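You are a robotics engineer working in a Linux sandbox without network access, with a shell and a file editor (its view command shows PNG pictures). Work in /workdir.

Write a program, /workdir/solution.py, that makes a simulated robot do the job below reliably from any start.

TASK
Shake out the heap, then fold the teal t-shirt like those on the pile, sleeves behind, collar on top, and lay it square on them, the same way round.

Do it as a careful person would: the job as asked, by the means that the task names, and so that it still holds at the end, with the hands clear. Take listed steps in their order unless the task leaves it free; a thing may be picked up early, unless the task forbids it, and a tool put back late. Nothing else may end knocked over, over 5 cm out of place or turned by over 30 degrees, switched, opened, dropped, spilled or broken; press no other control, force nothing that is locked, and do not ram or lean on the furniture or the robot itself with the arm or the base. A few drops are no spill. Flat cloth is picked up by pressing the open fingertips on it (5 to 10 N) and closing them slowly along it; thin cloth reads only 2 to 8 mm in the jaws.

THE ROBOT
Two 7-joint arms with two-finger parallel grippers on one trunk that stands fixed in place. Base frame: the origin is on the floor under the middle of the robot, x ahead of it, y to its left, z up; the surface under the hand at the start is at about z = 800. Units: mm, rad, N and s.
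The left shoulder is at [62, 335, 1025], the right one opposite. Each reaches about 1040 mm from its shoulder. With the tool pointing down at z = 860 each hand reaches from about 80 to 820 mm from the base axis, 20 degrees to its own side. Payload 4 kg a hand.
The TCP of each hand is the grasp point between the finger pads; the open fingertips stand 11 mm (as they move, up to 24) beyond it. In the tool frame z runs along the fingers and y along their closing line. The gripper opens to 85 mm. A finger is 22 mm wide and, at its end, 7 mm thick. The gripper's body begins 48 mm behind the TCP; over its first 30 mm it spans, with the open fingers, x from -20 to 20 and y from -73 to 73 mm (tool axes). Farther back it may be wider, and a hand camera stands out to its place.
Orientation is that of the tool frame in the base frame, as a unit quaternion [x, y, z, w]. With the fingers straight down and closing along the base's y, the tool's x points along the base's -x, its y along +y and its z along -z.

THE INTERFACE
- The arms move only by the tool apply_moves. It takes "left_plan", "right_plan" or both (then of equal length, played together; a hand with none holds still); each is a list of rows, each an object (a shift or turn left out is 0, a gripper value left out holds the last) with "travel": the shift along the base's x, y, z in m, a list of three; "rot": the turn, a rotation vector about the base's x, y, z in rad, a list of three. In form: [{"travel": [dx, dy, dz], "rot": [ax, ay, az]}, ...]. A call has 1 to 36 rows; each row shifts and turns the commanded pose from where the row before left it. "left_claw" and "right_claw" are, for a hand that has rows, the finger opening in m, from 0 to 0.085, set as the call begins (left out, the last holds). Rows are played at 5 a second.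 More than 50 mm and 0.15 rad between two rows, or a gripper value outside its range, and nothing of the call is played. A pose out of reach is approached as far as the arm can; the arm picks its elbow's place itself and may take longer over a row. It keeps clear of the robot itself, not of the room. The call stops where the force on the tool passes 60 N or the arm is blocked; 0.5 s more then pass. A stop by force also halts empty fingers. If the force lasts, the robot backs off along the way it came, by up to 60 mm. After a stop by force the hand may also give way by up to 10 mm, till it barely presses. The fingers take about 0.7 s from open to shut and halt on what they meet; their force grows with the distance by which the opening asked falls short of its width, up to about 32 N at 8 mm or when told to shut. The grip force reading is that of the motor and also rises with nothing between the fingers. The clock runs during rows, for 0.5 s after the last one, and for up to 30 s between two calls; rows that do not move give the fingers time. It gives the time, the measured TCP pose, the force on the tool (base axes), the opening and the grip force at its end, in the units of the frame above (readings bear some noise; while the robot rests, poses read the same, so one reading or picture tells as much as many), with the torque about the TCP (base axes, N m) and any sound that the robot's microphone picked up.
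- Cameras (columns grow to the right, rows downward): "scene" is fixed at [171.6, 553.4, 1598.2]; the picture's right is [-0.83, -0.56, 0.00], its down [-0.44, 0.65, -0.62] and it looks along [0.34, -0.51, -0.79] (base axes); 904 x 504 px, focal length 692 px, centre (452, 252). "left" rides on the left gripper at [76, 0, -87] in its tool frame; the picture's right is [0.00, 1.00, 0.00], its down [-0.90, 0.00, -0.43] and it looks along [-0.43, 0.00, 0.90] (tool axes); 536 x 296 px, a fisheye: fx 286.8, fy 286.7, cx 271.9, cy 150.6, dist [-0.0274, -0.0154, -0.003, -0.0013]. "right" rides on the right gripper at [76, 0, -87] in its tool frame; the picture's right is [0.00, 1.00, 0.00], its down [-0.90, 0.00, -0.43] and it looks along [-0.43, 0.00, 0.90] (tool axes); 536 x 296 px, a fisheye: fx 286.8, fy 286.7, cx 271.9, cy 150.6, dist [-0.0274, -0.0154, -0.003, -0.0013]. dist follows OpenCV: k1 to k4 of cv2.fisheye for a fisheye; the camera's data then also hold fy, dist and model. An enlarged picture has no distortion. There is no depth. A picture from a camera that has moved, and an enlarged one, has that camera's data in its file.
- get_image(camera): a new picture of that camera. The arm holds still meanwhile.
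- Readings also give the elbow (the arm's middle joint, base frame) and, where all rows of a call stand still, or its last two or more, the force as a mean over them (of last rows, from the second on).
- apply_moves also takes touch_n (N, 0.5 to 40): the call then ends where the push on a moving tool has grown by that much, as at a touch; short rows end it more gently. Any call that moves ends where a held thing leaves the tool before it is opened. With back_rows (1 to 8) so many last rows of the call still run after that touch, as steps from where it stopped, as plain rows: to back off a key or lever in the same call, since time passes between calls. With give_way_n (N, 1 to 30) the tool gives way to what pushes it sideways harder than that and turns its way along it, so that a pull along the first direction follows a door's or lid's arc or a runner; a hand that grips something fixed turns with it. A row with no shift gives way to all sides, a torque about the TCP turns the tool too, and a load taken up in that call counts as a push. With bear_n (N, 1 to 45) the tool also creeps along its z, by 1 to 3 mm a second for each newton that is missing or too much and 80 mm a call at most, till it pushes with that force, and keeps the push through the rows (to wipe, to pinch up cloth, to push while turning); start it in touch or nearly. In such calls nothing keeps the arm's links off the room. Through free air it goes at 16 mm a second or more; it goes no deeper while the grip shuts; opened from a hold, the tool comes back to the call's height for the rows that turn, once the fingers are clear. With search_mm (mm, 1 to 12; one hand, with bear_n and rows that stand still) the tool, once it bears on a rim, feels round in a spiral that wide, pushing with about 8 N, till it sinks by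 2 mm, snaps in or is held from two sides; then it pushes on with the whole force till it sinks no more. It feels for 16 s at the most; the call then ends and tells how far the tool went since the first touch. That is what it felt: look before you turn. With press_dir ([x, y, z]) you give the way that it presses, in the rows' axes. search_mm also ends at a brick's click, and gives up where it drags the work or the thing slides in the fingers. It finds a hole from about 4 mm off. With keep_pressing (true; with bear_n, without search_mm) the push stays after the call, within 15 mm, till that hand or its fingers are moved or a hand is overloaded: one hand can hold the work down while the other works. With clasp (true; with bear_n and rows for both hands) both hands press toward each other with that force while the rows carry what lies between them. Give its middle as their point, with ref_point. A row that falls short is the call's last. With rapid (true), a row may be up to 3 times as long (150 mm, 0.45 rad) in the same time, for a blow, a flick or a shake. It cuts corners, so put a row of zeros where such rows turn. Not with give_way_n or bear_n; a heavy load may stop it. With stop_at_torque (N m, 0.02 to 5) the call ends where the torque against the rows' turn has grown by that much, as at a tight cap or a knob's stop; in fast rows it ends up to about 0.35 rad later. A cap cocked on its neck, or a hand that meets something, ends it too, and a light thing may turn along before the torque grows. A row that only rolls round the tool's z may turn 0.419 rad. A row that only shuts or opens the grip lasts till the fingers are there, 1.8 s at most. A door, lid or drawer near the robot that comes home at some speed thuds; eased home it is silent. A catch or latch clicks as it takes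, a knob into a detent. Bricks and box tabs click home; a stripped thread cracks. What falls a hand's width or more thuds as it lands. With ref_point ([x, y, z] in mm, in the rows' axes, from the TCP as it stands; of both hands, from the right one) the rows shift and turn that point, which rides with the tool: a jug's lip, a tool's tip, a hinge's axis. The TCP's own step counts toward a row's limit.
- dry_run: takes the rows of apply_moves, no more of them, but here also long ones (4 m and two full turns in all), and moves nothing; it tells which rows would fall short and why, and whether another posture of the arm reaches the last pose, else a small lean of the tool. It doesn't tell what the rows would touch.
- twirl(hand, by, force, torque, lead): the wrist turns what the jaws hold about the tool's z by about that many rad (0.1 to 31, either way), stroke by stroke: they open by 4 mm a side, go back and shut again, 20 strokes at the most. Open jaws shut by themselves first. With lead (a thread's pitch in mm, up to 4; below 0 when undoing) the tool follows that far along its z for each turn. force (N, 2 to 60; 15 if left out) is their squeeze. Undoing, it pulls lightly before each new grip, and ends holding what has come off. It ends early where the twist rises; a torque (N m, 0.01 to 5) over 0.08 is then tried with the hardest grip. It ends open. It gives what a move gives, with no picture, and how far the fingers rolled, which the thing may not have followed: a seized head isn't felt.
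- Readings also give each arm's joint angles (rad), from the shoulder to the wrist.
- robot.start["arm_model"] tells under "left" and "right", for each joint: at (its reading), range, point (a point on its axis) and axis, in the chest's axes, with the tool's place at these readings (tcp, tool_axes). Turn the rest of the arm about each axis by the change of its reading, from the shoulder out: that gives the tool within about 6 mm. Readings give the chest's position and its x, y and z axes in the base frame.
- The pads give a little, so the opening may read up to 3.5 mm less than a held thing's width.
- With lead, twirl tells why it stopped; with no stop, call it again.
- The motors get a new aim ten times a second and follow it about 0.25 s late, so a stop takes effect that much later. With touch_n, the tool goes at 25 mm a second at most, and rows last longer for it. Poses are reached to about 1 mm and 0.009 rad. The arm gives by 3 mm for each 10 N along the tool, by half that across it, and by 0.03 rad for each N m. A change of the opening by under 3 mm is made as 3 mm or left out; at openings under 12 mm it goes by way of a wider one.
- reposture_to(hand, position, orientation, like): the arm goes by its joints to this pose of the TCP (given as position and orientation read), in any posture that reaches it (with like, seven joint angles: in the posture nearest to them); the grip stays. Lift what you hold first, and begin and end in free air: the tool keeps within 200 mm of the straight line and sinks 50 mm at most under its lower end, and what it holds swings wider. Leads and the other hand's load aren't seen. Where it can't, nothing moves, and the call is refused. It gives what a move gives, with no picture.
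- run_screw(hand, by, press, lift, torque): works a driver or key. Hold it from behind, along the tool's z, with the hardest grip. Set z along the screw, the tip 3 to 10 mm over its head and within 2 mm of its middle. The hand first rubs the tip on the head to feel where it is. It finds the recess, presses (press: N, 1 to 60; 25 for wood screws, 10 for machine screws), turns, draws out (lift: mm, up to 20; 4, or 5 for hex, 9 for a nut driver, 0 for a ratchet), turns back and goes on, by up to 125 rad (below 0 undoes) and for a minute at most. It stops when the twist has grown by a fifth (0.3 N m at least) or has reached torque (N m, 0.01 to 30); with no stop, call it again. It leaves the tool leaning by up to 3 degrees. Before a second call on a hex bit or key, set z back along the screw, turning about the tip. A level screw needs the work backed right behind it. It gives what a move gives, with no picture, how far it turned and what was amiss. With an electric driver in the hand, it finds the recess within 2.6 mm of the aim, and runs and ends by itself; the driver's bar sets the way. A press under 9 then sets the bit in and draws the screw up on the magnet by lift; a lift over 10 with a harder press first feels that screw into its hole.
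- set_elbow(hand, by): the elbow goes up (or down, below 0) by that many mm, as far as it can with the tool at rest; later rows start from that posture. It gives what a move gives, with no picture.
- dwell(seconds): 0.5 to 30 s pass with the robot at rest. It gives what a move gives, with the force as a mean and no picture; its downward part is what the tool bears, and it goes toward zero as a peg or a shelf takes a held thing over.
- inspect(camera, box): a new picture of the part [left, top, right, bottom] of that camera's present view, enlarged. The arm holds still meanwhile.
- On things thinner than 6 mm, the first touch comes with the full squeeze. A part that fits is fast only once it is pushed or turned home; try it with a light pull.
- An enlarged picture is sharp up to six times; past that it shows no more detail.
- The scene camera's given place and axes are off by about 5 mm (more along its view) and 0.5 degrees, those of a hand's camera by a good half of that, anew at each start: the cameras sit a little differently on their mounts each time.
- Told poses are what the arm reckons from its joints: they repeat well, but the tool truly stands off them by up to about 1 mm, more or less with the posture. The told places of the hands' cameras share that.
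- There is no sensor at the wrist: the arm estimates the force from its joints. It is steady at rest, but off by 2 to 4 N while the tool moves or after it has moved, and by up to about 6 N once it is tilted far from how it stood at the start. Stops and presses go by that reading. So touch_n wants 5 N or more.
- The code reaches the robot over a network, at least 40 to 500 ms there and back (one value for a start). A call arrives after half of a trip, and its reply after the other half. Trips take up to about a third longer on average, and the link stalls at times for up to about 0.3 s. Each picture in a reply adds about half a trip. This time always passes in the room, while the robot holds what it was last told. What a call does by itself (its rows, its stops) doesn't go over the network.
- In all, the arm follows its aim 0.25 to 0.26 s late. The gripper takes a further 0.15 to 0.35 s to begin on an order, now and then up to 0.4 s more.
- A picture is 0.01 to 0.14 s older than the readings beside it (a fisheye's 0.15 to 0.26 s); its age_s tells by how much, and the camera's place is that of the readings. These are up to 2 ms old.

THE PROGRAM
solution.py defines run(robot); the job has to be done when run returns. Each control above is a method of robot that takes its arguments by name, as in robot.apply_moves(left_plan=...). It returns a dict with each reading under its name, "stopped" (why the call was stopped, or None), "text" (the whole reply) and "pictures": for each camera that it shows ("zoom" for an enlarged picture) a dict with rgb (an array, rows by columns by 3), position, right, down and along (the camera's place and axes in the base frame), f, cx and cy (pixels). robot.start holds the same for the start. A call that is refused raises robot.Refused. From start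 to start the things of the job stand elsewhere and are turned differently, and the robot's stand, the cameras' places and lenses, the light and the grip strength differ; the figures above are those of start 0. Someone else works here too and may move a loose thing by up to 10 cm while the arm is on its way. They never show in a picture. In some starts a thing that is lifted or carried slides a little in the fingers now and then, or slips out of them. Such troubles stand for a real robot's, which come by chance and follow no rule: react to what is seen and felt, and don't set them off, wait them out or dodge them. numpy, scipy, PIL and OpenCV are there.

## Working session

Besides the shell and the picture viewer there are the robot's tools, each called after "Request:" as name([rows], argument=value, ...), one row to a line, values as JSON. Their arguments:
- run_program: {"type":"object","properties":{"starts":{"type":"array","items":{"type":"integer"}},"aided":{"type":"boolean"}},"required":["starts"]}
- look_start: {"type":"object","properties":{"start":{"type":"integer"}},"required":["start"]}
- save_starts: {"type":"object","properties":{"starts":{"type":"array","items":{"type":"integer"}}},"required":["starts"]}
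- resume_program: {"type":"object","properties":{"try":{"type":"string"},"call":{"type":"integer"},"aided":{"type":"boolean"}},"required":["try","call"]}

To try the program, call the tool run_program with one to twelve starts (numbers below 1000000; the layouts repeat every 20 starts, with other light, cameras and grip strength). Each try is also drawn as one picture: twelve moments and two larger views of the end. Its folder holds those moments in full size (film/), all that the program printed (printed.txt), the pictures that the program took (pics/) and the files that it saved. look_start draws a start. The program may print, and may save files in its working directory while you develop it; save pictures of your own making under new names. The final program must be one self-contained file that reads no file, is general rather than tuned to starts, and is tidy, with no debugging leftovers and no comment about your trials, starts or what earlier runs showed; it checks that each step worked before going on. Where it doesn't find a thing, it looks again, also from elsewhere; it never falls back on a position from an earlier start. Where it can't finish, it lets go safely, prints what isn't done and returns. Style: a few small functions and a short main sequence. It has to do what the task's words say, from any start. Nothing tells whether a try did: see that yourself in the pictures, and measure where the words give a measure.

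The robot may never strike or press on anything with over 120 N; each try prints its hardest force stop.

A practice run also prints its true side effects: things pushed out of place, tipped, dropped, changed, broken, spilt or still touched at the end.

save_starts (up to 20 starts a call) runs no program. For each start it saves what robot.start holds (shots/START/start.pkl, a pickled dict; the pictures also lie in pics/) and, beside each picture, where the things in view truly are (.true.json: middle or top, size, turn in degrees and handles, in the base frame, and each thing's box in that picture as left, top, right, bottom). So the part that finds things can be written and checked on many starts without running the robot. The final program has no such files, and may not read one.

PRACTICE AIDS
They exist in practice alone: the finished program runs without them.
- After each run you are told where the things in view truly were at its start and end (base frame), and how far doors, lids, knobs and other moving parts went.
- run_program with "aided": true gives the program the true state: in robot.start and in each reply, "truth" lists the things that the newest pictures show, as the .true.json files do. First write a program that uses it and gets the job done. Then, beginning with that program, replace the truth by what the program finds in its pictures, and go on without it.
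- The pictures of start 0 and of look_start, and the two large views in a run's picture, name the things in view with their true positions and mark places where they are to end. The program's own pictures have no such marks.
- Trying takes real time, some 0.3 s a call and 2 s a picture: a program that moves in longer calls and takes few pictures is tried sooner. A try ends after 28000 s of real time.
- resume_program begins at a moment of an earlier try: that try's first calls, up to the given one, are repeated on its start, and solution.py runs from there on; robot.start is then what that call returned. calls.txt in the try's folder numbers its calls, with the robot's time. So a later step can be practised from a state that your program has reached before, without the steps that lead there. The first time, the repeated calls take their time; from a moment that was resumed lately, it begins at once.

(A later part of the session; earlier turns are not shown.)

```bash
cd /workdir; wc -l dev/*.py; cat dev/vis.py
```

```text
    14 dev/e1.py
    42 dev/e2.py
    30 dev/e3.py
     6 dev/e4.py
    38 dev/e5.py
     8 dev/e6.py
     9 dev/e7.py
    15 dev/e8.py
    16 dev/e9.py
    27 dev/fake.py
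    47 dev/geo.py
    37 dev/hooks.py
   394 dev/job.py
   325 dev/job010.py
   368 dev/job011.py
   368 dev/job012.py
   392 dev/job014.py
   400 dev/job016.py
    28 dev/kin.py
    47 dev/lib.py
    46 dev/lib2.py
   288 dev/mot.py
   196 dev/mot011.py
   257 dev/mot012.py
   254 dev/mot014.py
   288 dev/mot016.py
    14 dev/sheet.py
   664 dev/sol007.py
    12 dev/t1.py
    20 dev/t10.py
    18 dev/t11.py
    22 dev/t12.py
    34 dev/t13.py
    16 dev/t14.py
    16 dev/t15.py
    18 dev/t16.py
    23 dev/t17.py
    20 dev/t18.py
    16 dev/t19.py
    13 dev/t2.py
     9 dev/t3.py
    25 dev/t4.py
    27 dev/t5.py
    12 dev/t6.py
    19 dev/t7.py
    18 dev/t8.py
    28 dev/t9.py
    13 dev/tops.py
   234 dev/vis.py
   199 dev/vis011.py
  5430 total
"""Shake out the teal t-shirt, fold it like those on the pile and lay it on them. Units: mm and degrees."""
from collections import namedtuple
from contextlib import suppress

import cv2
import numpy as np
from scipy import ndimage, optimize
from scipy.spatial.transform import Rotation


class Trouble(Exception):
    """A step did not work."""


# ---------------------------------------------------------------- geometry
def unit(v):
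    return np.asarray(v, float) / (np.linalg.norm(v) + 1e-9)


def heading(deg):
    return np.array([np.cos(np.radians(deg)), np.sin(np.radians(deg))])


def bearing(v):
    return float(np.degrees(np.arctan2(v[1], v[0])))


def wrap(deg, period=360):
    return (deg + period / 2) % period - period / 2


def turned(points, deg):
    c, s = heading(deg)
    return np.asarray(points, float) @ np.array([[c, s], [-s, c]])


def clip(polygon, side):
    """The part of a polygon where side (a value for each corner) is not negative."""
    out = []
    for i in range(len(polygon)):
        if (side[i - 1] < 0) != (side[i] < 0):
            out.append(polygon[i - 1] + (polygon[i] - polygon[i - 1]) * side[i - 1] / (side[i - 1] - side[i]))
        if side[i] >= 0:
            out.append(polygon[i])
    return np.array(out).reshape(-1, 2)


# ---------------------------------------------------------------- the shirt's shape
# In the shirt's own axes x runs from the hem to the top of the collar, where it is 0.
# A pose is (x, y of the chest, heading of the collar); with a crease, its normal's heading and its distance follow.
NECK, SHOULDER_SEAM, SLEEVE_TIP, HEM_CORNER = (0, 53), (-42, 138), (-95, 245), (-422, 157)
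HALF = np.array([NECK, SHOULDER_SEAM, SLEEVE_TIP, (-180, 198), (-170, 161), HEM_CORNER], float)
OUTLINE = np.vstack([[(-18, 0)], HALF, HALF[::-1] * (1, -1)])
CHEST = np.array([-100.0, 0.0])


def crease_distance(pose, points):
    """How far points of the shirt lie beyond its crease."""
    return turned(points - CHEST, pose[2]) @ heading(pose[3]) - pose[4]


def on_table(pose, points):
    """Where points of the shirt lie."""
    where = turned(points - CHEST, pose[2]) + pose[:2]
    if len(pose) == 3:
        return where
    return where - 2 * np.multiply.outer(np.maximum(crease_distance(pose, points), 0), heading(pose[3]))


def to_shirt(pose, points):
    return turned(points - pose[:2], -pose[2]) + CHEST


def layers(pose):
    """The outline on the table and, with a crease, that of the part which is folded over."""
    if len(pose) == 3:
        return [on_table(pose, OUTLINE)]
    return [on_table(pose, clip(OUTLINE, side * crease_distance(pose, OUTLINE))) for side in (-1, 1)]


def bare(pose, point):
    """Whether a point of the shirt lies well clear of what is folded over or under."""
    if len(pose) == 3:
        return True
    other = layers(pose)[int(crease_distance(pose, point) < 0)].astype(np.float32)
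    return len(other) < 3 or cv2.pointPolygonTest(other, on_table(pose, point).tolist(), True) < -12


# ---------------------------------------------------------------- seeing
TABLE = 800.0
PX = 2.0
GRID = np.stack(np.meshgrid(np.arange(180, 960, PX), np.arange(-560, 660, PX), indexing="ij"), -1)
Pile = namedtuple("Pile", "middle turn size sun top")


def top_view(pic, z):
    """Hue, saturation and brightness at the points of GRID, for things that lie at height z."""
    ray = np.dstack([GRID, np.full(GRID.shape[:2], z)]) - pic["position"]
    depth = np.maximum(ray @ pic["along"], 1.0)
    u = pic["cx"] + pic["f"] * (ray @ pic["right"]) / depth
    v = pic["cy"] + pic["f"] * (ray @ pic["down"]) / depth
    view = cv2.remap(pic["rgb"], u.astype(np.float32) - 0.5, v.astype(np.float32) - 0.5, cv2.INTER_LINEAR)
    return np.moveaxis(cv2.cvtColor(view, cv2.COLOR_RGB2HSV).astype(int), -1, 0)


def area(mask):
    return mask.sum() * PX**2


def biggest(mask):
    labels, count = ndimage.label(mask)
    return labels == 1 + np.argmax(np.bincount(labels.ravel())[1:]) if count else mask


def blob(mask, gap):
    """The biggest patch of a mask, without specks, holes and gaps up to that width."""
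    for operation, size in ((cv2.MORPH_OPEN, 6), (cv2.MORPH_CLOSE, gap)):
        disc = cv2.getStructuringElement(cv2.MORPH_ELLIPSE, (int(size / PX) | 1,) * 2)
        mask = cv2.morphologyEx(mask.astype(np.uint8), operation, disc)
    return ndimage.binary_fill_holes(biggest(mask > 0))


def rim(mask):
    contour = max(cv2.findContours(mask.astype(np.uint8), cv2.RETR_EXTERNAL, cv2.CHAIN_APPROX_NONE)[0], key=len)
    return GRID[contour[:, 0, 1], contour[:, 0, 0]]


def printed_sun(mask, hue, sat):
    """The yellow disc that a shirt has on its chest."""
    return biggest(ndimage.binary_erosion(mask, iterations=2) & (hue > 15) & (hue < 40) & (sat > 120))


def paint(polygons, shape, origin, px):
    canvas = np.zeros(shape, np.uint8)
    for polygon in polygons:
        if len(polygon) > 2:
            cv2.fillPoly(canvas, [np.round((polygon - origin)[:, ::-1] / px * 16).astype(np.int32)], 1, shift=4)
    return canvas


class Shirt:
    """What a picture shows of the teal shirt, and how well an outline lies on it."""
    PX, SIZE = 4.0, (220, 220)

    def __init__(self, pic, z=TABLE + 5):
        hue, sat, val = top_view(pic, z)
        mask = blob((hue > 62) & (hue < 101) & (sat > 60) & (val > 18), 10)
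        if area(mask) < 8000:
            raise Trouble("the shirt is not in view")
        sun, depth = printed_sun(mask, hue, sat), ndimage.distance_transform_edt(mask) * PX
        self.points, self.edge, self.area = GRID[mask], rim(mask), area(mask)
        self.middle, self.core = self.points.mean(0), GRID.reshape(-1, 2)[depth.argmax()]
        self.face_up = area(sun) > 250
        self.sun = GRID[sun].mean(0) if self.face_up else None
        self.shadows = area((depth > 10) & (val < 0.5 * np.median(val[mask])))
        self.origin = self.middle - self.PX * self.SIZE[0] / 2
        self.seen = self.paint([self.edge])

    def paint(self, polygons):
        return paint(polygons, self.SIZE, self.origin, self.PX)

    def overlap(self, pose):
        model = self.paint(layers(pose))
        return np.count_nonzero(model & self.seen) / np.count_nonzero(model | self.seen)

    def polish(self, pose):
        simplex = np.vstack([pose, pose + np.diag([15, 15, 6, 6, 15][:len(pose)])])
        return optimize.minimize(lambda p: -self.overlap(p), pose, method="Nelder-Mead",
                                 options=dict(initial_simplex=simplex, xatol=0.5, fatol=1e-3)).x

    def best_of(self, guesses, count):
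        return max((self.polish(pose) for pose in sorted(guesses, key=self.overlap)[-count:]), key=self.overlap)

    def fit_flat(self):
        return self.best_of([np.r_[self.middle + 90 * heading(turn), turn] for turn in range(0, 360, 10)], 3)

    def fit_creased(self):
        """Try each long side as the crease: mirrored there, the shirt must show its whole outline."""
        hull = cv2.approxPolyDP(cv2.convexHull(self.edge.astype(np.float32)), 14, True)[:, 0].astype(float)
        guesses = []
        for a, b in sorted(zip(hull, np.roll(hull, 1, 0)), key=lambda side: -np.linalg.norm(side[0] - side[1]))[:3]:
            normal = unit(turned(b - a, 90))
            normal *= np.sign((a - self.middle) @ normal)
            opened = self.paint([self.edge, self.edge - 2 * np.outer((self.edge - a) @ normal, normal)])
            for turn in range(0, 360, 10):
                outline = turned(OUTLINE - CHEST, turn)
                low, shape = outline.min(0), tuple((np.ptp(outline, axis=0) / self.PX + 2).astype(int))
                match = cv2.matchTemplate(opened, paint([outline], shape, low, self.PX), cv2.TM_CCORR)
                chest = self.origin + self.PX * np.array(np.unravel_index(match.argmax(), match.shape)) - low
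                guesses.append(np.r_[chest, turn, bearing(normal), abs((a - chest) @ normal)])
        return self.best_of(guesses, 7)

    def nearest(self, point):
        return self.edge[np.argmin(np.linalg.norm(self.edge - point, axis=1))]

    def tip(self, where):
        """The point of the edge that stands out most near that place."""
        near = self.edge[np.linalg.norm(self.edge - self.nearest(where), axis=1) < 45]
        return near[np.argmax(near @ unit(where - self.middle))]

    def half_width(self, pose, side, station):
        """How far the edge lies from the middle line, on one side and at one station along the shirt."""
        along, across = to_shirt(pose, self.points).T
        return np.median([np.max(side * across[abs(along - station - d) < 5], initial=0) for d in range(-40, 41, 10)])

    def squared(self, pose, stations):
        """The pose moved onto the middle line and the top end of a shirt whose sides are folded in."""
        off = [(self.half_width(pose, 1, s) - self.half_width(pose, -1, s)) / 2 for s in stations]
        slope, offset = np.polyfit(stations, off, 1)
        pose = np.r_[on_table(pose, (CHEST[0], offset + slope * CHEST[0])), pose[2] + np.degrees(np.arctan(slope))]
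        return np.r_[pose[:2] + to_shirt(pose, self.edge)[:, 0].max() * heading(pose[2]), pose[2]]

    def size(self, turn):
        return np.ptp(turned(self.edge, -turn), axis=0)

    def is_box(self, turn, size, slack):
        """Whether the shirt fills a rectangle of about that size."""
        return np.all(abs(self.size(turn) - size) < slack) and self.area > 0.82 * np.prod(self.size(turn))


def see_pile(pic, z):
    """The top shirt of the pile, taken to lie at height z."""
    hue, sat, val = top_view(pic, z)
    face = blob(((hue < 7) | (hue > 168)) & (sat > 110) & (val > 40) & (GRID[..., 0] > 290), 14)
    sun = printed_sun(face, hue, sat)
    lettering = ndimage.binary_erosion(face, iterations=3) & (sat < 100)
    if area(face) < 20000 or area(sun) < 250 or area(lettering) < 100:
        raise Trouble("the pile is not in view")
    middle, size, turn = cv2.minAreaRect(rim(face).astype(np.float32))
    if size[0] < size[1]:
        size, turn = size[::-1], turn + 90
    if (GRID[sun].mean(0) - GRID[lettering].mean(0)) @ heading(turn) < 0:
        turn += 180
    return Pile(np.array(middle), wrap(turn), np.array(size) + 10, GRID[sun].mean(0), z)
```

```bash
cd /workdir; cat dev/mot.py; cat dev/hooks.py; cat dev/e8.py; cat dev/build.sh
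```

```text
# ---------------------------------------------------------------- moving
# A hand's pose is (x, y, z of the shut fingertips, lean along x, lean along y, yaw); its place is (x, y, z, yaw).
# At yaw 0 the camera is on the far side and the fingers close along y.
# A grip is (spot on the table, direction in which the fingers close).
HANDS = ("left", "right")
OTHER = {"left": "right", "right": "left"}
SIDE = {"left": 1, "right": -1}
SHOULDER = {"left": np.array([62.0, 335.0, 1025.0]), "right": np.array([62.0, -335.0, 1025.0])}
LOOKOUT = {"left": np.array([390.0, 230, 1310, 25, 0, 0]), "right": np.array([380.0, -250, 1180, 25, 0, 0])}
STRAIGHT_WRIST = {hand: np.array([440.0, 170 * SIDE[hand], 1030, 34, -15 * SIDE[hand], 0]) for hand in HANDS}
POSTURE = {"left": [0.2, -0.1, -0.2, 1.1, 0.1, 1.7, -0.4], "right": [0.1, -0.3, -0.2, 1.7, 0.1, 1.3, -0.3]}
LEFT_ELBOW_OUT = [-0.6, -0.2, -0.8, 1.1, 0.0, 1.7, -0.2]
TIP, WRIST, UPPER_ARM, FOREARM = 23.0, 333.0, 420.0, 314.0
TOOL_PARTS = np.array([(85, 0, -110), (0, 0, -110), (0, 0, -220), (0, 0, -WRIST)])
PART_RADII = np.array([25, 60, 55, 55])
SHELF_X, SHELF_Z = 635.0, 1320.0
SLOW, BRISK, FAST = 28, 45, 110  # mm a row
JAWS = 40  # the opening with which a pinch begins
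STILL = {"travel": [0, 0, 0]}


def leaning(lean):
    return Rotation.from_rotvec(np.radians([lean[1], -lean[0], 0]))


def orientation(pose):
    return leaning(pose[3:5]) * Rotation.from_euler("xz", [180, pose[5]], degrees=True)


def tcp(pose):
    return pose[:3] - TIP * orientation(pose).apply([0, 0, 1])


def raised(pose, by):
    return pose + by * np.eye(len(pose))[2]


def row(a, b):
    return {"travel": ((tcp(b) - tcp(a)) / 1000).tolist(),
            "rot": (orientation(b) * orientation(a).inv()).as_rotvec().tolist()}


def outward(hand, point):
    return bearing(np.asarray(point[:2]) - SHOULDER[hand][:2])


def comfortable(hand, pose):
    """Whether the arm takes this pose well inside its limits and clear of the shelf."""
    turn = orientation(pose)
    along = turn.apply([0, 0, 1])
    arm = pose[:3] - WRIST * along - SHOULDER[hand]
    reach, ahead = np.linalg.norm(arm), heading(outward(hand, pose))
    if not 270 < reach < 695:
        return False
    at_wrist = np.arccos((reach**2 + FOREARM**2 - UPPER_ARM**2) / (2 * reach * FOREARM))
    rise = np.arctan2(arm[2], arm[:2] @ ahead) - at_wrist
    bend = np.arccos(np.r_[np.cos(rise) * ahead, np.sin(rise)] @ along)
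    x, _, z = (pose[:3] + turn.apply(TOOL_PARTS)).T + PART_RADII
    return bend < 1.85 and np.all(x - SHELF_X < 3 * np.maximum(SHELF_Z - z, 0))


def tilts(hand, tips, most):
    """Tilts in the order of preference. Of two hands close together the nearer one leans back from the other;
    of two that are far apart the farther one leans, which lifts its elbow over the other."""
    gap = sum(np.subtract(tip[:2], tips[hand][:2]) for tip in tips.values())
    best = 26 * max(unit(gap)[0] * np.sign(210 - np.linalg.norm(gap)), 0)
    return sorted(range(0, most + 1, 2), key=lambda tilt: abs(tilt - best))


def carrying(hand, places):
    """The pose for places[hand]."""
    *tip, yaw = places[hand]
    for tilt in tilts(hand, places, 90):
        pose = np.r_[tip, tilt * heading(outward(hand, tip)), yaw]
        if comfortable(hand, pose):
            return pose
    raise Trouble(f"the {hand} hand cannot reach {np.round(tip)}")


def pinching(hand, grips, turn=0):
    """The pose with both fingertips on grips[hand], closing as nearly along its direction as the reach allows.

    The yaw leaves the wrist room for the turn that is to follow."""
    spot, across = grips[hand]
    out = outward(hand, spot)
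    easy = (out - 40 * SIDE[hand] - turn) / 2
    for share in np.linspace(1, 0, 7):
        toward = out + share * wrap(bearing(across) + 90 - out, 180)
        yaw = easy + wrap(toward - easy, 180)
        for tilt in tilts(hand, {h: grip[0] for h, grip in grips.items()}, 50):
            heel = 11 * min(tilt / 10, 1) * heading(tilt)
            pose = np.r_[spot + heel[0] * heading(toward), TABLE + heel[1], tilt * heading(toward), yaw]
            if comfortable(hand, pose):
                return pose
    raise Trouble(f"the {hand} hand cannot reach {np.round(spot)}")


class Arms:
    """The two arms, and their newest readings."""

    def __init__(self, robot):
        self.robot, self.now, self.shut = robot, dict(robot.start), set()
        self.yaw = dict.fromkeys(HANDS, 0.0)

    def call(self, name, **args):
        try:
            reply = getattr(self.robot, name)(**args)
        except self.robot.Refused as why:
            raise Trouble(why) from None
        self.now.update(reply)
        if reply.get("stopped") and "touch_n" not in args:
            raise Trouble(reply["stopped"])
        return reply

    def pose(self, hand):
        turn = Rotation.from_quat(self.now[hand + "_orientation"])
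        along = turn.apply([0, 0, 1])
        lean = unit(along[:2]) * np.degrees(np.arccos(np.clip(-along[2], -1, 1)))
        yaw = bearing((leaning(lean).inv() * turn).apply([1, 0, 0]))
        return np.r_[self.now[hand + "_position"] + TIP * along, lean, self.yaw[hand] + wrap(yaw - self.yaw[hand])]

    def place(self, hand):
        return self.pose(hand)[[0, 1, 2, 5]]

    def holds(self, hand, thickness=1.0):
        return hand in self.shut and self.now[hand + "_opening"] > thickness

    def check_hold(self, hands):
        for hand in hands:
            if not self.holds(hand):
                raise Trouble(f"the {hand} hand holds no cloth")

    def play(self, rows, opening=None, **options):
        if opening is not None:
            options.update({hand + "_claw": opening / 1000 for hand in rows})
            self.shut = self.shut - set(rows) if opening else self.shut | set(rows)
        for first in range(0, max(map(len, rows.values())), 36):
            self.call("apply_moves", **{hand + "_plan": rows[hand][first:first + 36] for hand in rows}, **options)

    def stay(self, hands, count=1, opening=None, **options):
        self.play({hand: [STILL] * count for hand in hands}, opening, **options)

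    def move(self, paths, step=BRISK, opening=None):
        """Go through the given poses, all hands in time with each other."""
        swing = 7.5 * max(step / BRISK, 1)
        track = [np.array([self.pose(hand) for hand in paths])]
        for goal in np.stack(list(paths.values()), 1):
            shift, turn = (np.linalg.norm(part, axis=1).max() for part in np.hsplit(goal - track[-1], 2))
            track += list(np.linspace(track[-1], goal, int(max(shift / step, turn / swing)) + 2)[1:])
        rows = {hand: list(map(row, poses, poses[1:])) for hand, poses in zip(paths, np.stack(track, 1))}
        self.yaw.update({hand: (self.yaw[hand] + path[-1][5]) / 2 for hand, path in paths.items()})
        self.play(rows, opening, rapid=step > BRISK)
        self.yaw.update({hand: self.pose(hand)[5] for hand in paths})
        for hand, path in paths.items():
            if np.abs(self.pose(hand) - path[-1]).max() > 15:
                raise Trouble(f"the {hand} hand fell short")

    def route(self, paths, step):
        """Poses, about a step apart, along straight legs through the given places."""
        places = [np.array([self.place(hand) for hand in paths])]
        for goal in np.stack(list(paths.values()), 1):
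            count = np.linalg.norm((goal - places[-1])[:, :3], axis=1).max() / (0.95 * step)
            places += list(np.linspace(places[-1], goal, int(count) + 2)[1:])
        return {hand: [carrying(hand, dict(zip(paths, both))) for both in places[1:]] for hand in paths}

    def travel(self, paths, step=BRISK):
        self.move(self.route(paths, step), step)

    def carry(self, paths, step=BRISK):
        self.travel(paths, step)
        self.check_hold(paths)

    def reach(self, poses, opening=None):
        """Take empty hands to the given poses."""
        paths = self.route({hand: [pose[[0, 1, 2, 5]]] for hand, pose in poses.items()}, FAST)
        self.move({hand: path[:-1] + [poses[hand]] for hand, path in paths.items()}, FAST, opening)

    def press(self, rows, force, opening=None):
        self.play(rows, opening, bear_n=force, press_dir=[0, 0, -1])

    def close(self, hands, force=7):
        self.press({hand: [STILL] for hand in hands}, force, 0)
        self.check_hold(hands)

    def pinch(self, grips, turn=0, above=7, opening=JAWS, force=7):
        """Press the open fingertips on the cloth, from that far above the table, and close them."""
        poses = {hand: pinching(hand, grips, turn) for hand in grips}
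        self.reach({hand: raised(pose, 90) for hand, pose in poses.items()}, opening)
        self.move({hand: [raised(pose, above + 18), raised(pose, above)] for hand, pose in poses.items()})
        self.press({hand: [STILL] * (5 + above // 5) for hand in grips}, force)
        self.close(grips, force)

    def grab(self, hand, spot):
        """Pinch cloth that lies at an unknown height."""
        self.reach({hand: raised(pinching(hand, {hand: (spot, (0, 1))}), 160)}, JAWS)
        self.move({hand: [raised(self.pose(hand), -60)]})
        self.play({hand: [{"travel": [0, 0, -0.005]}] * 19}, touch_n=6)
        self.press({hand: [STILL] * 6}, 7)
        self.close([hand])

    def let_go(self, hands, opening=36):
        self.stay(hands, 1, opening)
        self.travel({hand: [raised(self.place(hand), 70 * (self.place(hand)[2] < 1000))] for hand in hands})

    def shake(self, hands):
        jolt = [{"travel": [0, 0, dz]} for dz in (-0.11, 0, 0.11, 0)]
        self.play({hand: jolt * 2 for hand in hands}, rapid=True)
        self.check_hold(hands)

    def reposture(self, hand, poses, like):
        with suppress(Trouble):
            for pose in poses:
                self.call("reposture_to", hand=hand, position=tcp(pose).tolist(),
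                          orientation=orientation(pose).as_quat().tolist(), like=like)
                self.yaw[hand] = 0.0

    def unwind(self):
        """Bring an arm that is not at its lookout in the usual posture there by its joints."""
        for hand in ("right", "left"):
            for way in ([LOOKOUT[hand]], [STRAIGHT_WRIST[hand], LOOKOUT[hand]]):
                twist = np.abs(np.subtract(self.now[hand + "_joint angles"], POSTURE[hand])).max()
                if twist > 1.0 or np.abs(self.pose(hand) - LOOKOUT[hand]).max() > 15:
                    self.reposture(hand, way, POSTURE[hand])

    def withdraw(self):
        with suppress(Trouble):
            self.reach(LOOKOUT, 85)
        self.unwind()

    def picture(self, hand, box=(68, 0, 468, 296)):
        self.call("dwell", seconds=0.5)
        return self.call("inspect", camera=hand, box=list(box))["pictures"]["zoom"]


def slant(left, right):
    """The turn of the line between the hands: 0 with the left one on the left, 90 with it nearer than the other."""
    return wrap(bearing(left - right) - 90)


def between(arms):
    """Middle, length and slant of the line between the hands."""
    left, right = arms.pose("left")[:3], arms.pose("right")[:3]
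    return (left + right) / 2, np.linalg.norm(left - right), slant(left, right)


def subdivided(first, stations):
    """The stations, with more between them where their fourth value, a turn, changes much."""
    track = [np.array(first, float)]
    for station in stations:
        track += list(np.linspace(track[-1], station, int(abs(station[3] - track[-1][3]) / 15) + 2)[1:])
    return track[1:]


def carry_pair(arms, span, stations, step=BRISK):
    """Carry with both hands through stations (x, y, z, slant). The grips turn with the line between them."""
    middle, _, turn = between(arms)
    arms.carry({hand: [np.r_[(x, y) + turned((0, SIDE[hand] * span / 2), to), z, arms.pose(hand)[5] + to - turn]
                       for x, y, z, to in subdivided((*middle, turn), stations)] for hand in HANDS}, step)


class Load:
    """Both hands moved as one body, so that they do not twist what they hold.

    Its stations are (x, y, z, turn, pitch); the pitch leans both hands along the turn's heading."""

    def __init__(self, arms, station):
        self.arms, self.first, self.last = arms, np.array(station), station
        self.poses = {hand: arms.pose(hand) for hand in HANDS}

    def pose(self, hand, station):
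        pose, (_, _, rise, turn, pitch) = self.poses[hand], station - self.first
        return np.r_[station[:2] + turned(pose[:2] - self.first[:2], turn), pose[2] + rise,
                     turned(pose[3:5], turn) + pitch * heading(station[3]), pose[5] + turn]

    def eased(self, station):
        """The station with the nearest pitch that suits both arms."""
        options = [station + (0, 0, 0, 0, more) for more in sorted(range(-12, 30, 3), key=abs)]
        return max(options, key=lambda option: all(comfortable(hand, self.pose(hand, option)) for hand in HANDS))

    def move(self, stations, step=BRISK):
        track, self.last = list(map(self.eased, subdivided(self.last, stations))), stations[-1]
        self.arms.move({hand: [self.pose(hand, station) for station in track] for hand in HANDS}, step)

    def carry(self, stations, step=BRISK):
        self.move(stations, step)
        self.arms.check_hold(HANDS)

import time, traceback
P = dict(cap=400, scoop=56, wipe=30)
_LOG = []
def log(*a):
    _LOG.append(" ".join(str(x) for x in a))
    with open("log.txt", "w") as f: f.write("\n".join(_LOG) + "\n")
def debug_view(arms):
    arms.call("get_image", camera="scene")
def close_view(arms):
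    arms.call("inspect", camera="left", box=[148, 0, 388, 240])
_T0 = time.time()
def _logged(self, name, **args):
    self.n = getattr(self, "n", 0) + 1
    try: r = getattr(self.robot, name)(**args)
    except self.robot.Refused as why:
        log("REFUSED", name, why); raise Trouble(why) from None
    self.now.update(r); s = self.now
    import inspect as _i
    who = [f.function for f in _i.stack()[1:7] if f.function not in ("play", "move", "stay", "carry", "travel", "press", "run", "main", "<dictcomp>")][:2]
    g = lambda h: f"{np.round(self.pose(h)).astype(int).tolist()} f{np.round(s[h+'_wrist_force']).astype(int).tolist()} o{s[h+'_opening']:.1f}"
    extra = [l for l in r["text"].split("\n") if ":" not in l or not l.startswith(("time", "left", "right", "chest", "truth"))]
    pics = name in ("inspect", "get_image")
    log(f"#{self.n} t={s['time']:.1f} w={time.time()-_T0:.0f} {name[:7]} {'<'.join(who)} L{g('left')} R{g('right')}", r["stopped"] or "", "" if pics else " | ".join(extra)[:400])
    if name == "dwell": _LOG.pop()
    elif not pics: log("      q", np.round(s["left_joint angles"], 1).tolist(), np.round(s["right_joint angles"], 1).tolist())
    else:
        for t in r.get("truth", []):
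            if "teal" in t["name"]: log("   TRUTH", {k: t[k] for k in ("own_corners", "neck", "lies_open", "top_z", "corners")})
    if s["time"] > P["cap"]: raise RuntimeError("time cap")
    if r.get("stopped") and "touch_n" not in args: raise Trouble(r["stopped"])
    return r
Arms.call = _logged
def layout_of(robot):
    d = [np.linalg.norm(np.r_[robot.start["left_position"], robot.start["right_position"]] - k) for k in KEYS]
    return int(np.argmin(d))
KEYS = [[456.0, 430.7, 1112.8, 372.6, -50.1, 1042.2], [422.9, 342.1, 1085.2, 375.9, -10.4, 1110.2], [436.1, 324.6, 1120.9, 455.7, -64.6, 1119.3], [446.8, 309.7, 1081.2, 372.3, -53.8, 1152.7], [382.4, 386.2, 1151.1, 374.0, -40.9, 1119.7], [508.5, 390.8, 1109.1, 375.5, -9.5, 1082.4], [458.6, 427.6, 1092.0, 371.9, -56.9, 1155.9], [441.3, 445.5, 1097.7, 375.6, -15.1, 1096.5], [433.2, 453.9, 1080.6, 376.3, -21.5, 1042.8], [359.7, 285.9, 1170.4, 375.7, -17.2, 1085.7], [410.2, 356.8, 1149.2, 375.1, -27.2, 1133.3], [451.0, 435.7, 1089.6, 374.3, -37.1, 1042.2], [441.6, 376.2, 1108.4, 376.2, -9.1, 1118.8], [436.1, 324.4, 1110.5, 450.8, -89.2, 1092.6], [480.9, 402.5, 1064.6, 371.8, -55.0, 1148.3], [420.7, 342.8, 1131.4, 375.5, -19.3, 1146.2], [478.4, 405.6, 1068.8, 373.9, -40.9, 1077.4], [372.0, 269.4, 1146.7, 376.1, -16.3, 1143.0], [417.7, 347.9, 1160.9, 453.7, -75.7, 1066.1], [395.3, 373.3, 1155.8, 371.3, -58.3, 1156.8]]

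_run, _check = run, check_pile
def check_pile(arms, pile):
    try: _check(arms, pile); log("GOOD", round(arms.now["time"]))
    except Trouble as why: log("BAD", why)
    arms.call("inspect", camera="left", box=[330, 40, 536, 240])
    if arms.now["time"] > P["cap"] - 240: raise RuntimeError("enough")
    raise Trouble("again")
def run(robot):
    k = layout_of(robot); k = ORDER.index(k) if k in ORDER else 0
    P.update(cap=660, drag=(15, 30)[k % 2], aim=(0, 1.5)[k // 2 % 2], skew=(12, 12, 0)[k // 4])
    log(k, P)
    try: _run(robot)
    except Exception: log(traceback.format_exc())
ORDER=[10,11,12,13,15,16,17,18,19,2,6,8]
cd /workdir; cat dev/vis.py dev/mot.py dev/job.py dev/hooks.py dev/${1:-e8}.py > solution.py
```

```bash
cd /workdir; cat dev/job.py
```

```text
# ---------------------------------------------------------------- where to take hold
MIDDLE, RIGHT_END = 230.0, -40.0  # y of the middle and of the right end of the free part of the table
BITE = 28


def edge_grip(shirt, near, inward, bite=BITE):
    """A grip with one finger on the table and the other that far in on the cloth."""
    return shirt.nearest(near) + (bite - JAWS / 2) * inward, inward


def corner_grip(shirt, corner):
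    around = shirt.points[np.linalg.norm(shirt.points - corner, axis=1) < 50]
    return edge_grip(shirt, corner, unit(around.mean(0) - corner))


def nearer_hand(spot):
    return "left" if spot[1] > MIDDLE else "right"


def within_reach(grips):
    with suppress(Trouble):
        return all(pinching(hand, grips)[1] > RIGHT_END for hand in grips)
    return False


def suits_both(pair):
    return abs(slant(pair[0][0], pair[1][0])) < 108 and within_reach(dict(zip(HANDS, pair)))


def end_grip(shirt, hand, origin):
    """A grip on the point farthest from the origin that the hand reaches."""
    for corner in shirt.edge[np.argsort(-np.linalg.norm(shirt.edge - origin, axis=1))][::3]:
        grips = {hand: corner_grip(shirt, corner)}
        if within_reach(grips):
            return grips
    raise Trouble("the shirt is out of reach")


def lands_on_face(shirt, pair):
    """Whether the shirt, lifted by these grips and laid down away from the robot, will lie on its face."""
    (left, _), (right, _) = pair
    return (turned(left - right, -90) @ (shirt.middle - left) > 0) == shirt.face_up


def hem_grips(shirt, pose):
    """Grips (left, right) on the corners of the hem, if both lie bare."""
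    corners = np.multiply(HEM_CORNER, [(1, 1), (1, -1)])
    if not all(bare(pose, corner + (20, 0)) for corner in corners):
        return None
    pair = [corner_grip(shirt, shirt.tip(on_table(pose, corner))) for corner in corners]
    return max(filter(suits_both, (pair, pair[::-1])), key=lambda p: lands_on_face(shirt, p), default=None)


def shoulder_grips(shirt, pose):
    """Grips (left, right) on the shoulders, where they lie bare, and the span of cloth between them."""
    pair, span = [], -0.8 * BITE
    for side in (-1, 1):
        inward = unit((-1, -0.45 * side))
        outs = sorted(range(95, 220, 10), key=lambda out: abs(out - 163))
        spots = [np.array([np.interp(out, HALF[:3, 1], HALF[:3, 0]), side * out]) for out in outs]
        spots = [spot for spot in spots if bare(pose, spot) and bare(pose, spot + BITE * inward)
                 and (len(pose) == 3 or crease_distance(pose, spot) < 0)]
        if not spots:
            return None
        pair.append(edge_grip(shirt, on_table(pose, spots[0]), turned(inward, pose[2])))
        span += abs(spots[0][1])
    return (pair, span) if span > 230 and suits_both(pair) else None


def sleeve_grip(shirt, pose, which):
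    """A grip on the tip of a sleeve: 0 is the one nearer to the crease, 1 the other."""
    tips = sorted(np.multiply(SLEEVE_TIP, [(1, 1), (1, -1)]), key=lambda tip: abs(crease_distance(pose, tip)))
    grip = corner_grip(shirt, shirt.tip(on_table(pose, tips[which])))
    grips = {nearer_hand(grip[0]): grip}
    return grips if within_reach(grips) else None


def lower_grips(shirt, pose, station, inside=BITE - JAWS / 2):
    """Grips on the lower corners of a shirt whose sides are folded in, the far one first."""
    along, across = to_shirt(pose, shirt.points).T
    outs = [side * (shirt.half_width(pose, side, station) - 20) for side in (1, -1)]
    return [(on_table(pose, (along[abs(across - out) < 6].min() + inside, out)), heading(pose[2])) for out in outs]


# ---------------------------------------------------------------- shaking out
PARK = {"left": (270, 540, 1100, 0), "right": (400, -250, 1150, 0)}
DIAGONAL = 445  # a shirt held by a sleeve and the opposite corner of the hem spans more than this


def look(arms):
    """The shirt as the nearer hand's camera shows it, or else the scene camera."""
    arms.withdraw()
    for hand in HANDS:
        with suppress(Trouble):
            shirt = Shirt(arms.picture(hand))
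            if hand == "right" or shirt.middle[1] > 0:
                return shirt
    return Shirt(arms.call("get_image", camera="scene")["pictures"]["scene"])


def park(arms, hand):
    arms.travel({hand: [PARK[hand]]}, FAST)


def hang_and_drag(arms, hand, depth=530):
    """Shake the shirt by the one point that the hand holds, and draw it out on the table towards that hand's side."""
    def at(out, up):
        return 480, MIDDLE + SIDE[hand] * out, TABLE + up, 0

    x, y, z, yaw = arms.place(hand)
    arms.carry({hand: [(min(x, 560), (y + MIDDLE) / 2, max(z, 1100), yaw / 2), at(-130, 600)]}, 90)
    arms.shake([hand])
    arms.carry({hand: [at(280 - depth, depth), at(300 - depth / 2, 0.54 * depth), at(310, 75)]}, 70)


def hoist(arms, span):
    (x, y, z), _, turn = between(arms)
    carry_pair(arms, span, [(x + (470 - x) / 4, y + (MIDDLE - y) / 4, z + 110, turn),
                            (470, MIDDLE, 1130, turn / 2), (440, MIDDLE, 1300, 0)], 80)


def stretch(arms, most):
    """Draw the hands apart till the cloth between them is taut; gives their distance."""
    count = int(np.clip((most - between(arms)[1]) / 20, 1, 9))
    arms.play({hand: [{"travel": [0, 0.01 * SIDE[hand], 0]}] * count for hand in HANDS}, touch_n=5)
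    return between(arms)[1]


def shake_and_lay(arms, depth):
    """Shake what both hands hold and lay it down away from the robot. It hangs down by about that depth."""
    hoist(arms, between(arms)[1])
    span = stretch(arms, 520) - 12
    log("STRETCHED", round(span + 12))
    carry_pair(arms, span, [(430, MIDDLE, 1300, 0)])
    arms.shake(HANDS)
    near, far = 530 - 0.62 * depth, 590 + 0.35 * depth
    carry_pair(arms, span, [(near + share * (far - near), MIDDLE, TABLE + 12 + height * depth, 0)
                            for share, height in ((0, 0.95), (0.35, 0.55), (0.7, 0.2), (1, 0))])
    arms.let_go(HANDS)


def hand_over(arms, hand, depth=530):
    """Hang the shirt by what the hand holds and take its lowest end with the other hand."""
    other = OTHER[hand]
    if other in arms.shut:
        arms.let_go([other])
    park(arms, other)
    hang_and_drag(arms, hand, depth)
    arms.reach({other: np.array([390.0, MIDDLE + SIDE[other] * 150, 1250, 25, 0, 0])}, 85)
    arms.pinch(end_grip(Shirt(arms.picture(other)), other, arms.pose(hand)[:2]))
    log("SPAN", round(between(arms)[1]), arms.now[other + "_opening"])


def shake_out(arms, shirt):
    """Pass the shirt from hand to hand till two far corners are held, and lay it down by them."""
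    hand = nearer_hand(shirt.core)
    park(arms, OTHER[hand])
    arms.grab(hand, shirt.core)
    log("OP shake_out", hand, arms.now[hand + "_opening"])
    hand_over(arms, hand, 400)
    hand_over(arms, OTHER[hand])
    if between(arms)[1] < DIAGONAL:
        hand_over(arms, hand)
    shake_and_lay(arms, 320)


def shake_by_sleeve(arms, grips):
    hand, = grips
    park(arms, OTHER[hand])
    arms.pinch(grips)
    log("OP sleeve", hand, np.round(grips[hand][0]), arms.now[hand + "_opening"])
    hand_over(arms, hand)
    shake_and_lay(arms, 320)


def pinch_pair(arms, pair, goal):
    """Pinch with both hands, ready to turn to the goal's slant."""
    arms.pinch(dict(zip(HANDS, pair)), turn=goal - slant(pair[0][0], pair[1][0]))


def spread(arms, pair, span):
    """Shake the shirt by its shoulders and lay it flat, the same side up, with the collar to the right."""
    pinch_pair(arms, pair, 90)
    log("OP spread", round(span), round(between(arms)[1]), arms.now["left_opening"], arms.now["right_opening"])
    hoist(arms, span - 10)
    span = stretch(arms, span + 71) - 22
    log("TAUT", round(between(arms)[1]), round(span))
    carry_pair(arms, span, [(440, MIDDLE, 1300, 0)])
    arms.shake(HANDS)
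    carry_pair(arms, span, [(490, 300, 1240, 45), (525, 405, 1170, 90)], 60)
    carry_pair(arms, span, [(525, 225, 960, 90), (525, 95, 840, 90), (525, 45, 808, 90)])
    arms.let_go(HANDS, JAWS)


def improve(arms, shirt, pose, done):
    """Do what brings the shirt nearer to lying flat; gives the steps done since it was last shaken out anew."""
    if shirt.overlap(pose) < 0.87 and shirt.area > 60000:
        pose = shirt.fit_creased()
        log("CREASED", round(shirt.overlap(pose), 3), np.round(pose))
    fit = shirt.overlap(pose)
    known = fit > (0.9 if len(pose) > 3 else 0.87)
    hem = known and done[-2:] != ["hem"] * 2 and hem_grips(shirt, pose)
    shoulders = known and done[-3:] != ["spread"] * 3 and shoulder_grips(shirt, pose)
    sleeve = len(pose) > 3 and fit > 0.82 and done.count("sleeve") < 2 and sleeve_grip(shirt, pose, done.count("sleeve"))
    if hem and (not shoulders or shirt.face_up and lands_on_face(shirt, hem)):
        log("OP hem", np.round([g[0] for g in hem]).tolist())
        pinch_pair(arms, hem, 0)
        shake_and_lay(arms, 450)
        return done + ["hem"]
    if shoulders:
        spread(arms, *shoulders)
        return done + ["spread"]
    if sleeve:
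        shake_by_sleeve(arms, sleeve)
        return done + ["sleeve"]
    shake_out(arms, shirt)
    return []


def lay_flat(arms):
    """Work on the shirt till it lies flat on its face with the collar to the right."""
    done = []
    for _ in range(12):
        shirt = look(arms)
        pose = shirt.fit_flat()
        log("FIT", int(shirt.area), shirt.face_up, round(shirt.overlap(pose), 3), np.round(pose))
        smooth = shirt.overlap(pose) > 0.948 - 0.014 * done[-3:].count("spread")
        if smooth and not shirt.face_up and abs(wrap(pose[2] + 90)) < 8:
            return shirt, pose
        done = improve(arms, shirt, pose, done)
    raise Trouble("the shirt does not lie flat")


# ---------------------------------------------------------------- folding
UPPER, LOWER = -115, -350  # stations along the shirt: at the sleeves and near the hem
WIDTHS = np.array([184.0, 164.0])  # of the folded shirt at these stations: it tapers, so that the hem stays hidden
WAIST = -236  # the station about which the lower part is folded up


def fold_over(arms, direction, lengths, rise, height):
    """Take each grip by its length along the direction, in an arc, and let go."""
    def arc(length, angle):
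        return np.r_[direction * length * (1 - np.cos(angle)) / 2,
                     rise * angle / np.pi + height * length / 2 * np.sin(angle), 0]

    arms.travel({hand: [arms.place(hand) + arc(length, angle) for angle in np.linspace(0, np.pi, 9)[1:]]
                 for hand, length in lengths.items()})
    arms.let_go(HANDS, 28)


def fold_side(arms, shirt, pose, side, creases):
    """Fold one side, with its sleeve, onto the back; the crease lies that far out at the sleeve and at the hem."""
    inward = turned((0, -side), pose[2])
    grips = {"right": edge_grip(shirt, on_table(pose, (-112, side * 238)), inward),
             "left": edge_grip(shirt, on_table(pose, (-385, side * 157)), inward, 24)}
    arms.pinch(grips)
    lengths = {hand: 2 * (side * to_shirt(pose, arms.pose(hand)[:2])[1] - crease) - 32
               for hand, crease in zip(grips, creases)}
    log("FOLD", side, np.round(creases), np.round(list(lengths.values())), arms.now["left_opening"], arms.now["right_opening"])
    fold_over(arms, inward, lengths, 10, 0.7)


def fold_sides(arms, shirt, pose):
    half = WIDTHS / 2
    fold_side(arms, shirt, pose, 1, half)
    shirt = look(arms)
    close_view(arms)
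    pose = shirt.polish(np.r_[pose, pose[2] + 90, half[0]])
    log("FIRST", round(shirt.overlap(pose), 3), np.round(pose))
    if shirt.overlap(pose) < 0.9:
        raise Trouble("the first side is not folded in")
    pose = pose[:3]
    creases = WIDTHS - [shirt.half_width(pose, 1, station) for station in (UPPER, LOWER)]
    fold_side(arms, shirt, pose, -1, np.clip(creases, half - 10, half + 10))
    shirt = look(arms)
    close_view(arms)
    pose = shirt.squared(pose, (UPPER, LOWER))
    log("STRIP", np.round(pose), np.round(shirt.size(pose[2])), round(shirt.area / np.prod(shirt.size(pose[2])), 3))
    if not shirt.is_box(pose[2], (432, 188), (30, 24)):
        raise Trouble("the second side is not folded in")
    return shirt, pose


def fold_hem(arms, shirt, pose):
    arms.pinch(dict(zip(HANDS, lower_grips(shirt, pose, LOWER))))
    lengths = {hand: 2 * (WAIST - to_shirt(pose, arms.pose(hand)[:2])[0]) for hand in HANDS}
    log("HEM", np.round(list(lengths.values())), arms.now["left_opening"], arms.now["right_opening"])
    fold_over(arms, heading(pose[2] + P["aim"]), lengths, 16, 0.65)
    shirt = look(arms)
    close_view(arms)
    pose = shirt.squared(pose, (-70, -160))
    log("BUNDLE", np.round(pose), np.round(shirt.size(pose[2])), round(shirt.area / np.prod(shirt.size(pose[2])), 3))
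    if not shirt.is_box(pose[2], (212, 190), 25):
        raise Trouble("the hem is not folded up")
    return shirt, pose


# ---------------------------------------------------------------- stacking
TUFT, GAIN = 45, 18  # how far the fold ends behind the fingers, and how much longer the pinch makes the face


def find_pile(arms):
    """The pile's top shirt, from two places."""
    for middle in (-250, -150, -350):
        pics = []
        for y in (middle + 70, middle - 70):
            arms.reach({"right": np.r_[LOOKOUT["right"][0], y, LOOKOUT["right"][2:]]}, 85)
            pics.append(arms.picture("right"))
        with suppress(Trouble):
            low, high = (see_pile(pics[0], z).sun[1] - see_pile(pics[1], z).sun[1] for z in (TABLE, TABLE + 50))
            views = [see_pile(pic, TABLE + 50 * low / (low - high)) for pic in pics]
            return Pile(*(np.mean(values, 0) for values in zip(*views)))
    raise Trouble("the pile is not in view")


def pick_up(arms, shirt, pose):
    """Lift the folded shirt by the corners of its fold, where the outer layer encloses all others."""
    (far, along), (near, _) = lower_grips(shirt, pose, -170, 11)
    arms.reposture("left", [LOOKOUT["left"]], LEFT_ELBOW_OUT)
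    arms.pinch({"left": (near, turned(along, P["skew"])), "right": (far, turned(along, P["skew"]))}, above=22, opening=50, force=10)
    log("PICK", arms.now["left_opening"], arms.now["right_opening"], np.round([near, far]).tolist())
    (x, y), turn = (far + near) / 2, slant(near, far)
    load = Load(arms, (x, y, TABLE, turn, 0))
    load.carry([(x, y - 45, 910, turn, 0), (x - 20, y - 130, 1015, turn, 0), (470, y - 175, 1090, turn, 0)])
    log("LIFTED", arms.now["left_opening"], arms.now["right_opening"])
    return load


def lay_on_pile(arms, load, pile, length):
    """Let the collar down at the far edge of the pile and draw the shirt over it towards the robot."""
    def at(ahead, up, pitch):
        return *(pile.middle + turned((ahead, 0), pile.turn)), pile.top + up, pile.turn, pitch

    end = TUFT - (length + GAIN) / 2
    start = min(end + length - 36 + P["drag"], 610 - pile.middle[0])
    load.carry([(470, -50, 1100, pile.turn, 12), at(start, length + 45, 30)])
    load.carry([at(start, length - 5, 30), at(end + 20, 32, 10), at(end, 23, 8)], SLOW)
    arms.stay(HANDS, 1, 32)
    load.move([at(end - 10, 110, 6)])


def check_pile(arms, pile):
    """Make sure that the shirt lies smooth and square on the pile, face up and the same way round."""
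    arms.reach({"left": LOOKOUT["left"], "right": np.r_[pile.middle - (40, 0), LOOKOUT["right"][2:]]}, 85)
    shirt = Shirt(arms.picture("right", (148, 0, 388, 240)), pile.top + 22)
    edge = turned(shirt.edge - pile.middle, -pile.turn)
    overhang = np.array([edge.max(0), -edge.min(0)]) - pile.size / 2
    log("CHECK", np.round(overhang).tolist(), np.round(shirt.size(pile.turn)), round(shirt.area / np.prod(shirt.size(pile.turn)), 3), shirt.shadows, shirt.face_up and np.round(shirt.sun - pile.sun))
    if abs(overhang).max() > 22 or not shirt.is_box(pile.turn, pile.size, 25):
        raise Trouble("the shirt is not square on the pile")
    if not shirt.face_up or np.linalg.norm(shirt.sun - pile.sun) > 25 or shirt.shadows > 1000:
        raise Trouble("the shirt does not lie smooth on the pile")


def put_down(arms):
    """Empty the hands over the table, whatever has gone wrong."""
    laden = [hand for hand in HANDS if arms.holds(hand) and arms.pose(hand)[2] > TABLE + 30]
    with suppress(Trouble):
        for hand in laden[-1:]:
            arms.let_go([OTHER[hand]])
            park(arms, OTHER[hand])
            hang_and_drag(arms, hand)
    with suppress(Trouble):
        arms.let_go(HANDS)


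def fold_and_stack(arms):
    shirt, pose = lay_flat(arms)
    close_view(arms)
    shirt, pose = fold_sides(arms, shirt, pose)
    shirt, pose = fold_hem(arms, shirt, pose)
    pile = find_pile(arms)
    log("PILE", [np.round(v, 1).tolist() for v in pile])
    lay_on_pile(arms, pick_up(arms, shirt, pose), pile, shirt.size(pose[2])[0])
    check_pile(arms, pile)


def run(robot):
    arms = Arms(robot)
    arms.unwind()
    for _ in range(10):
        try:
            fold_and_stack(arms)
            print("The teal shirt lies folded on the pile.")
            return
        except Trouble as why:
            print(f"Trouble: {why}.")
            log("TROUBLE", round(arms.now["time"]), why)
            put_down(arms)
        if arms.now["time"] > 1400:
            break
    print("Not done: the teal shirt does not lie neatly folded on the pile.")
```

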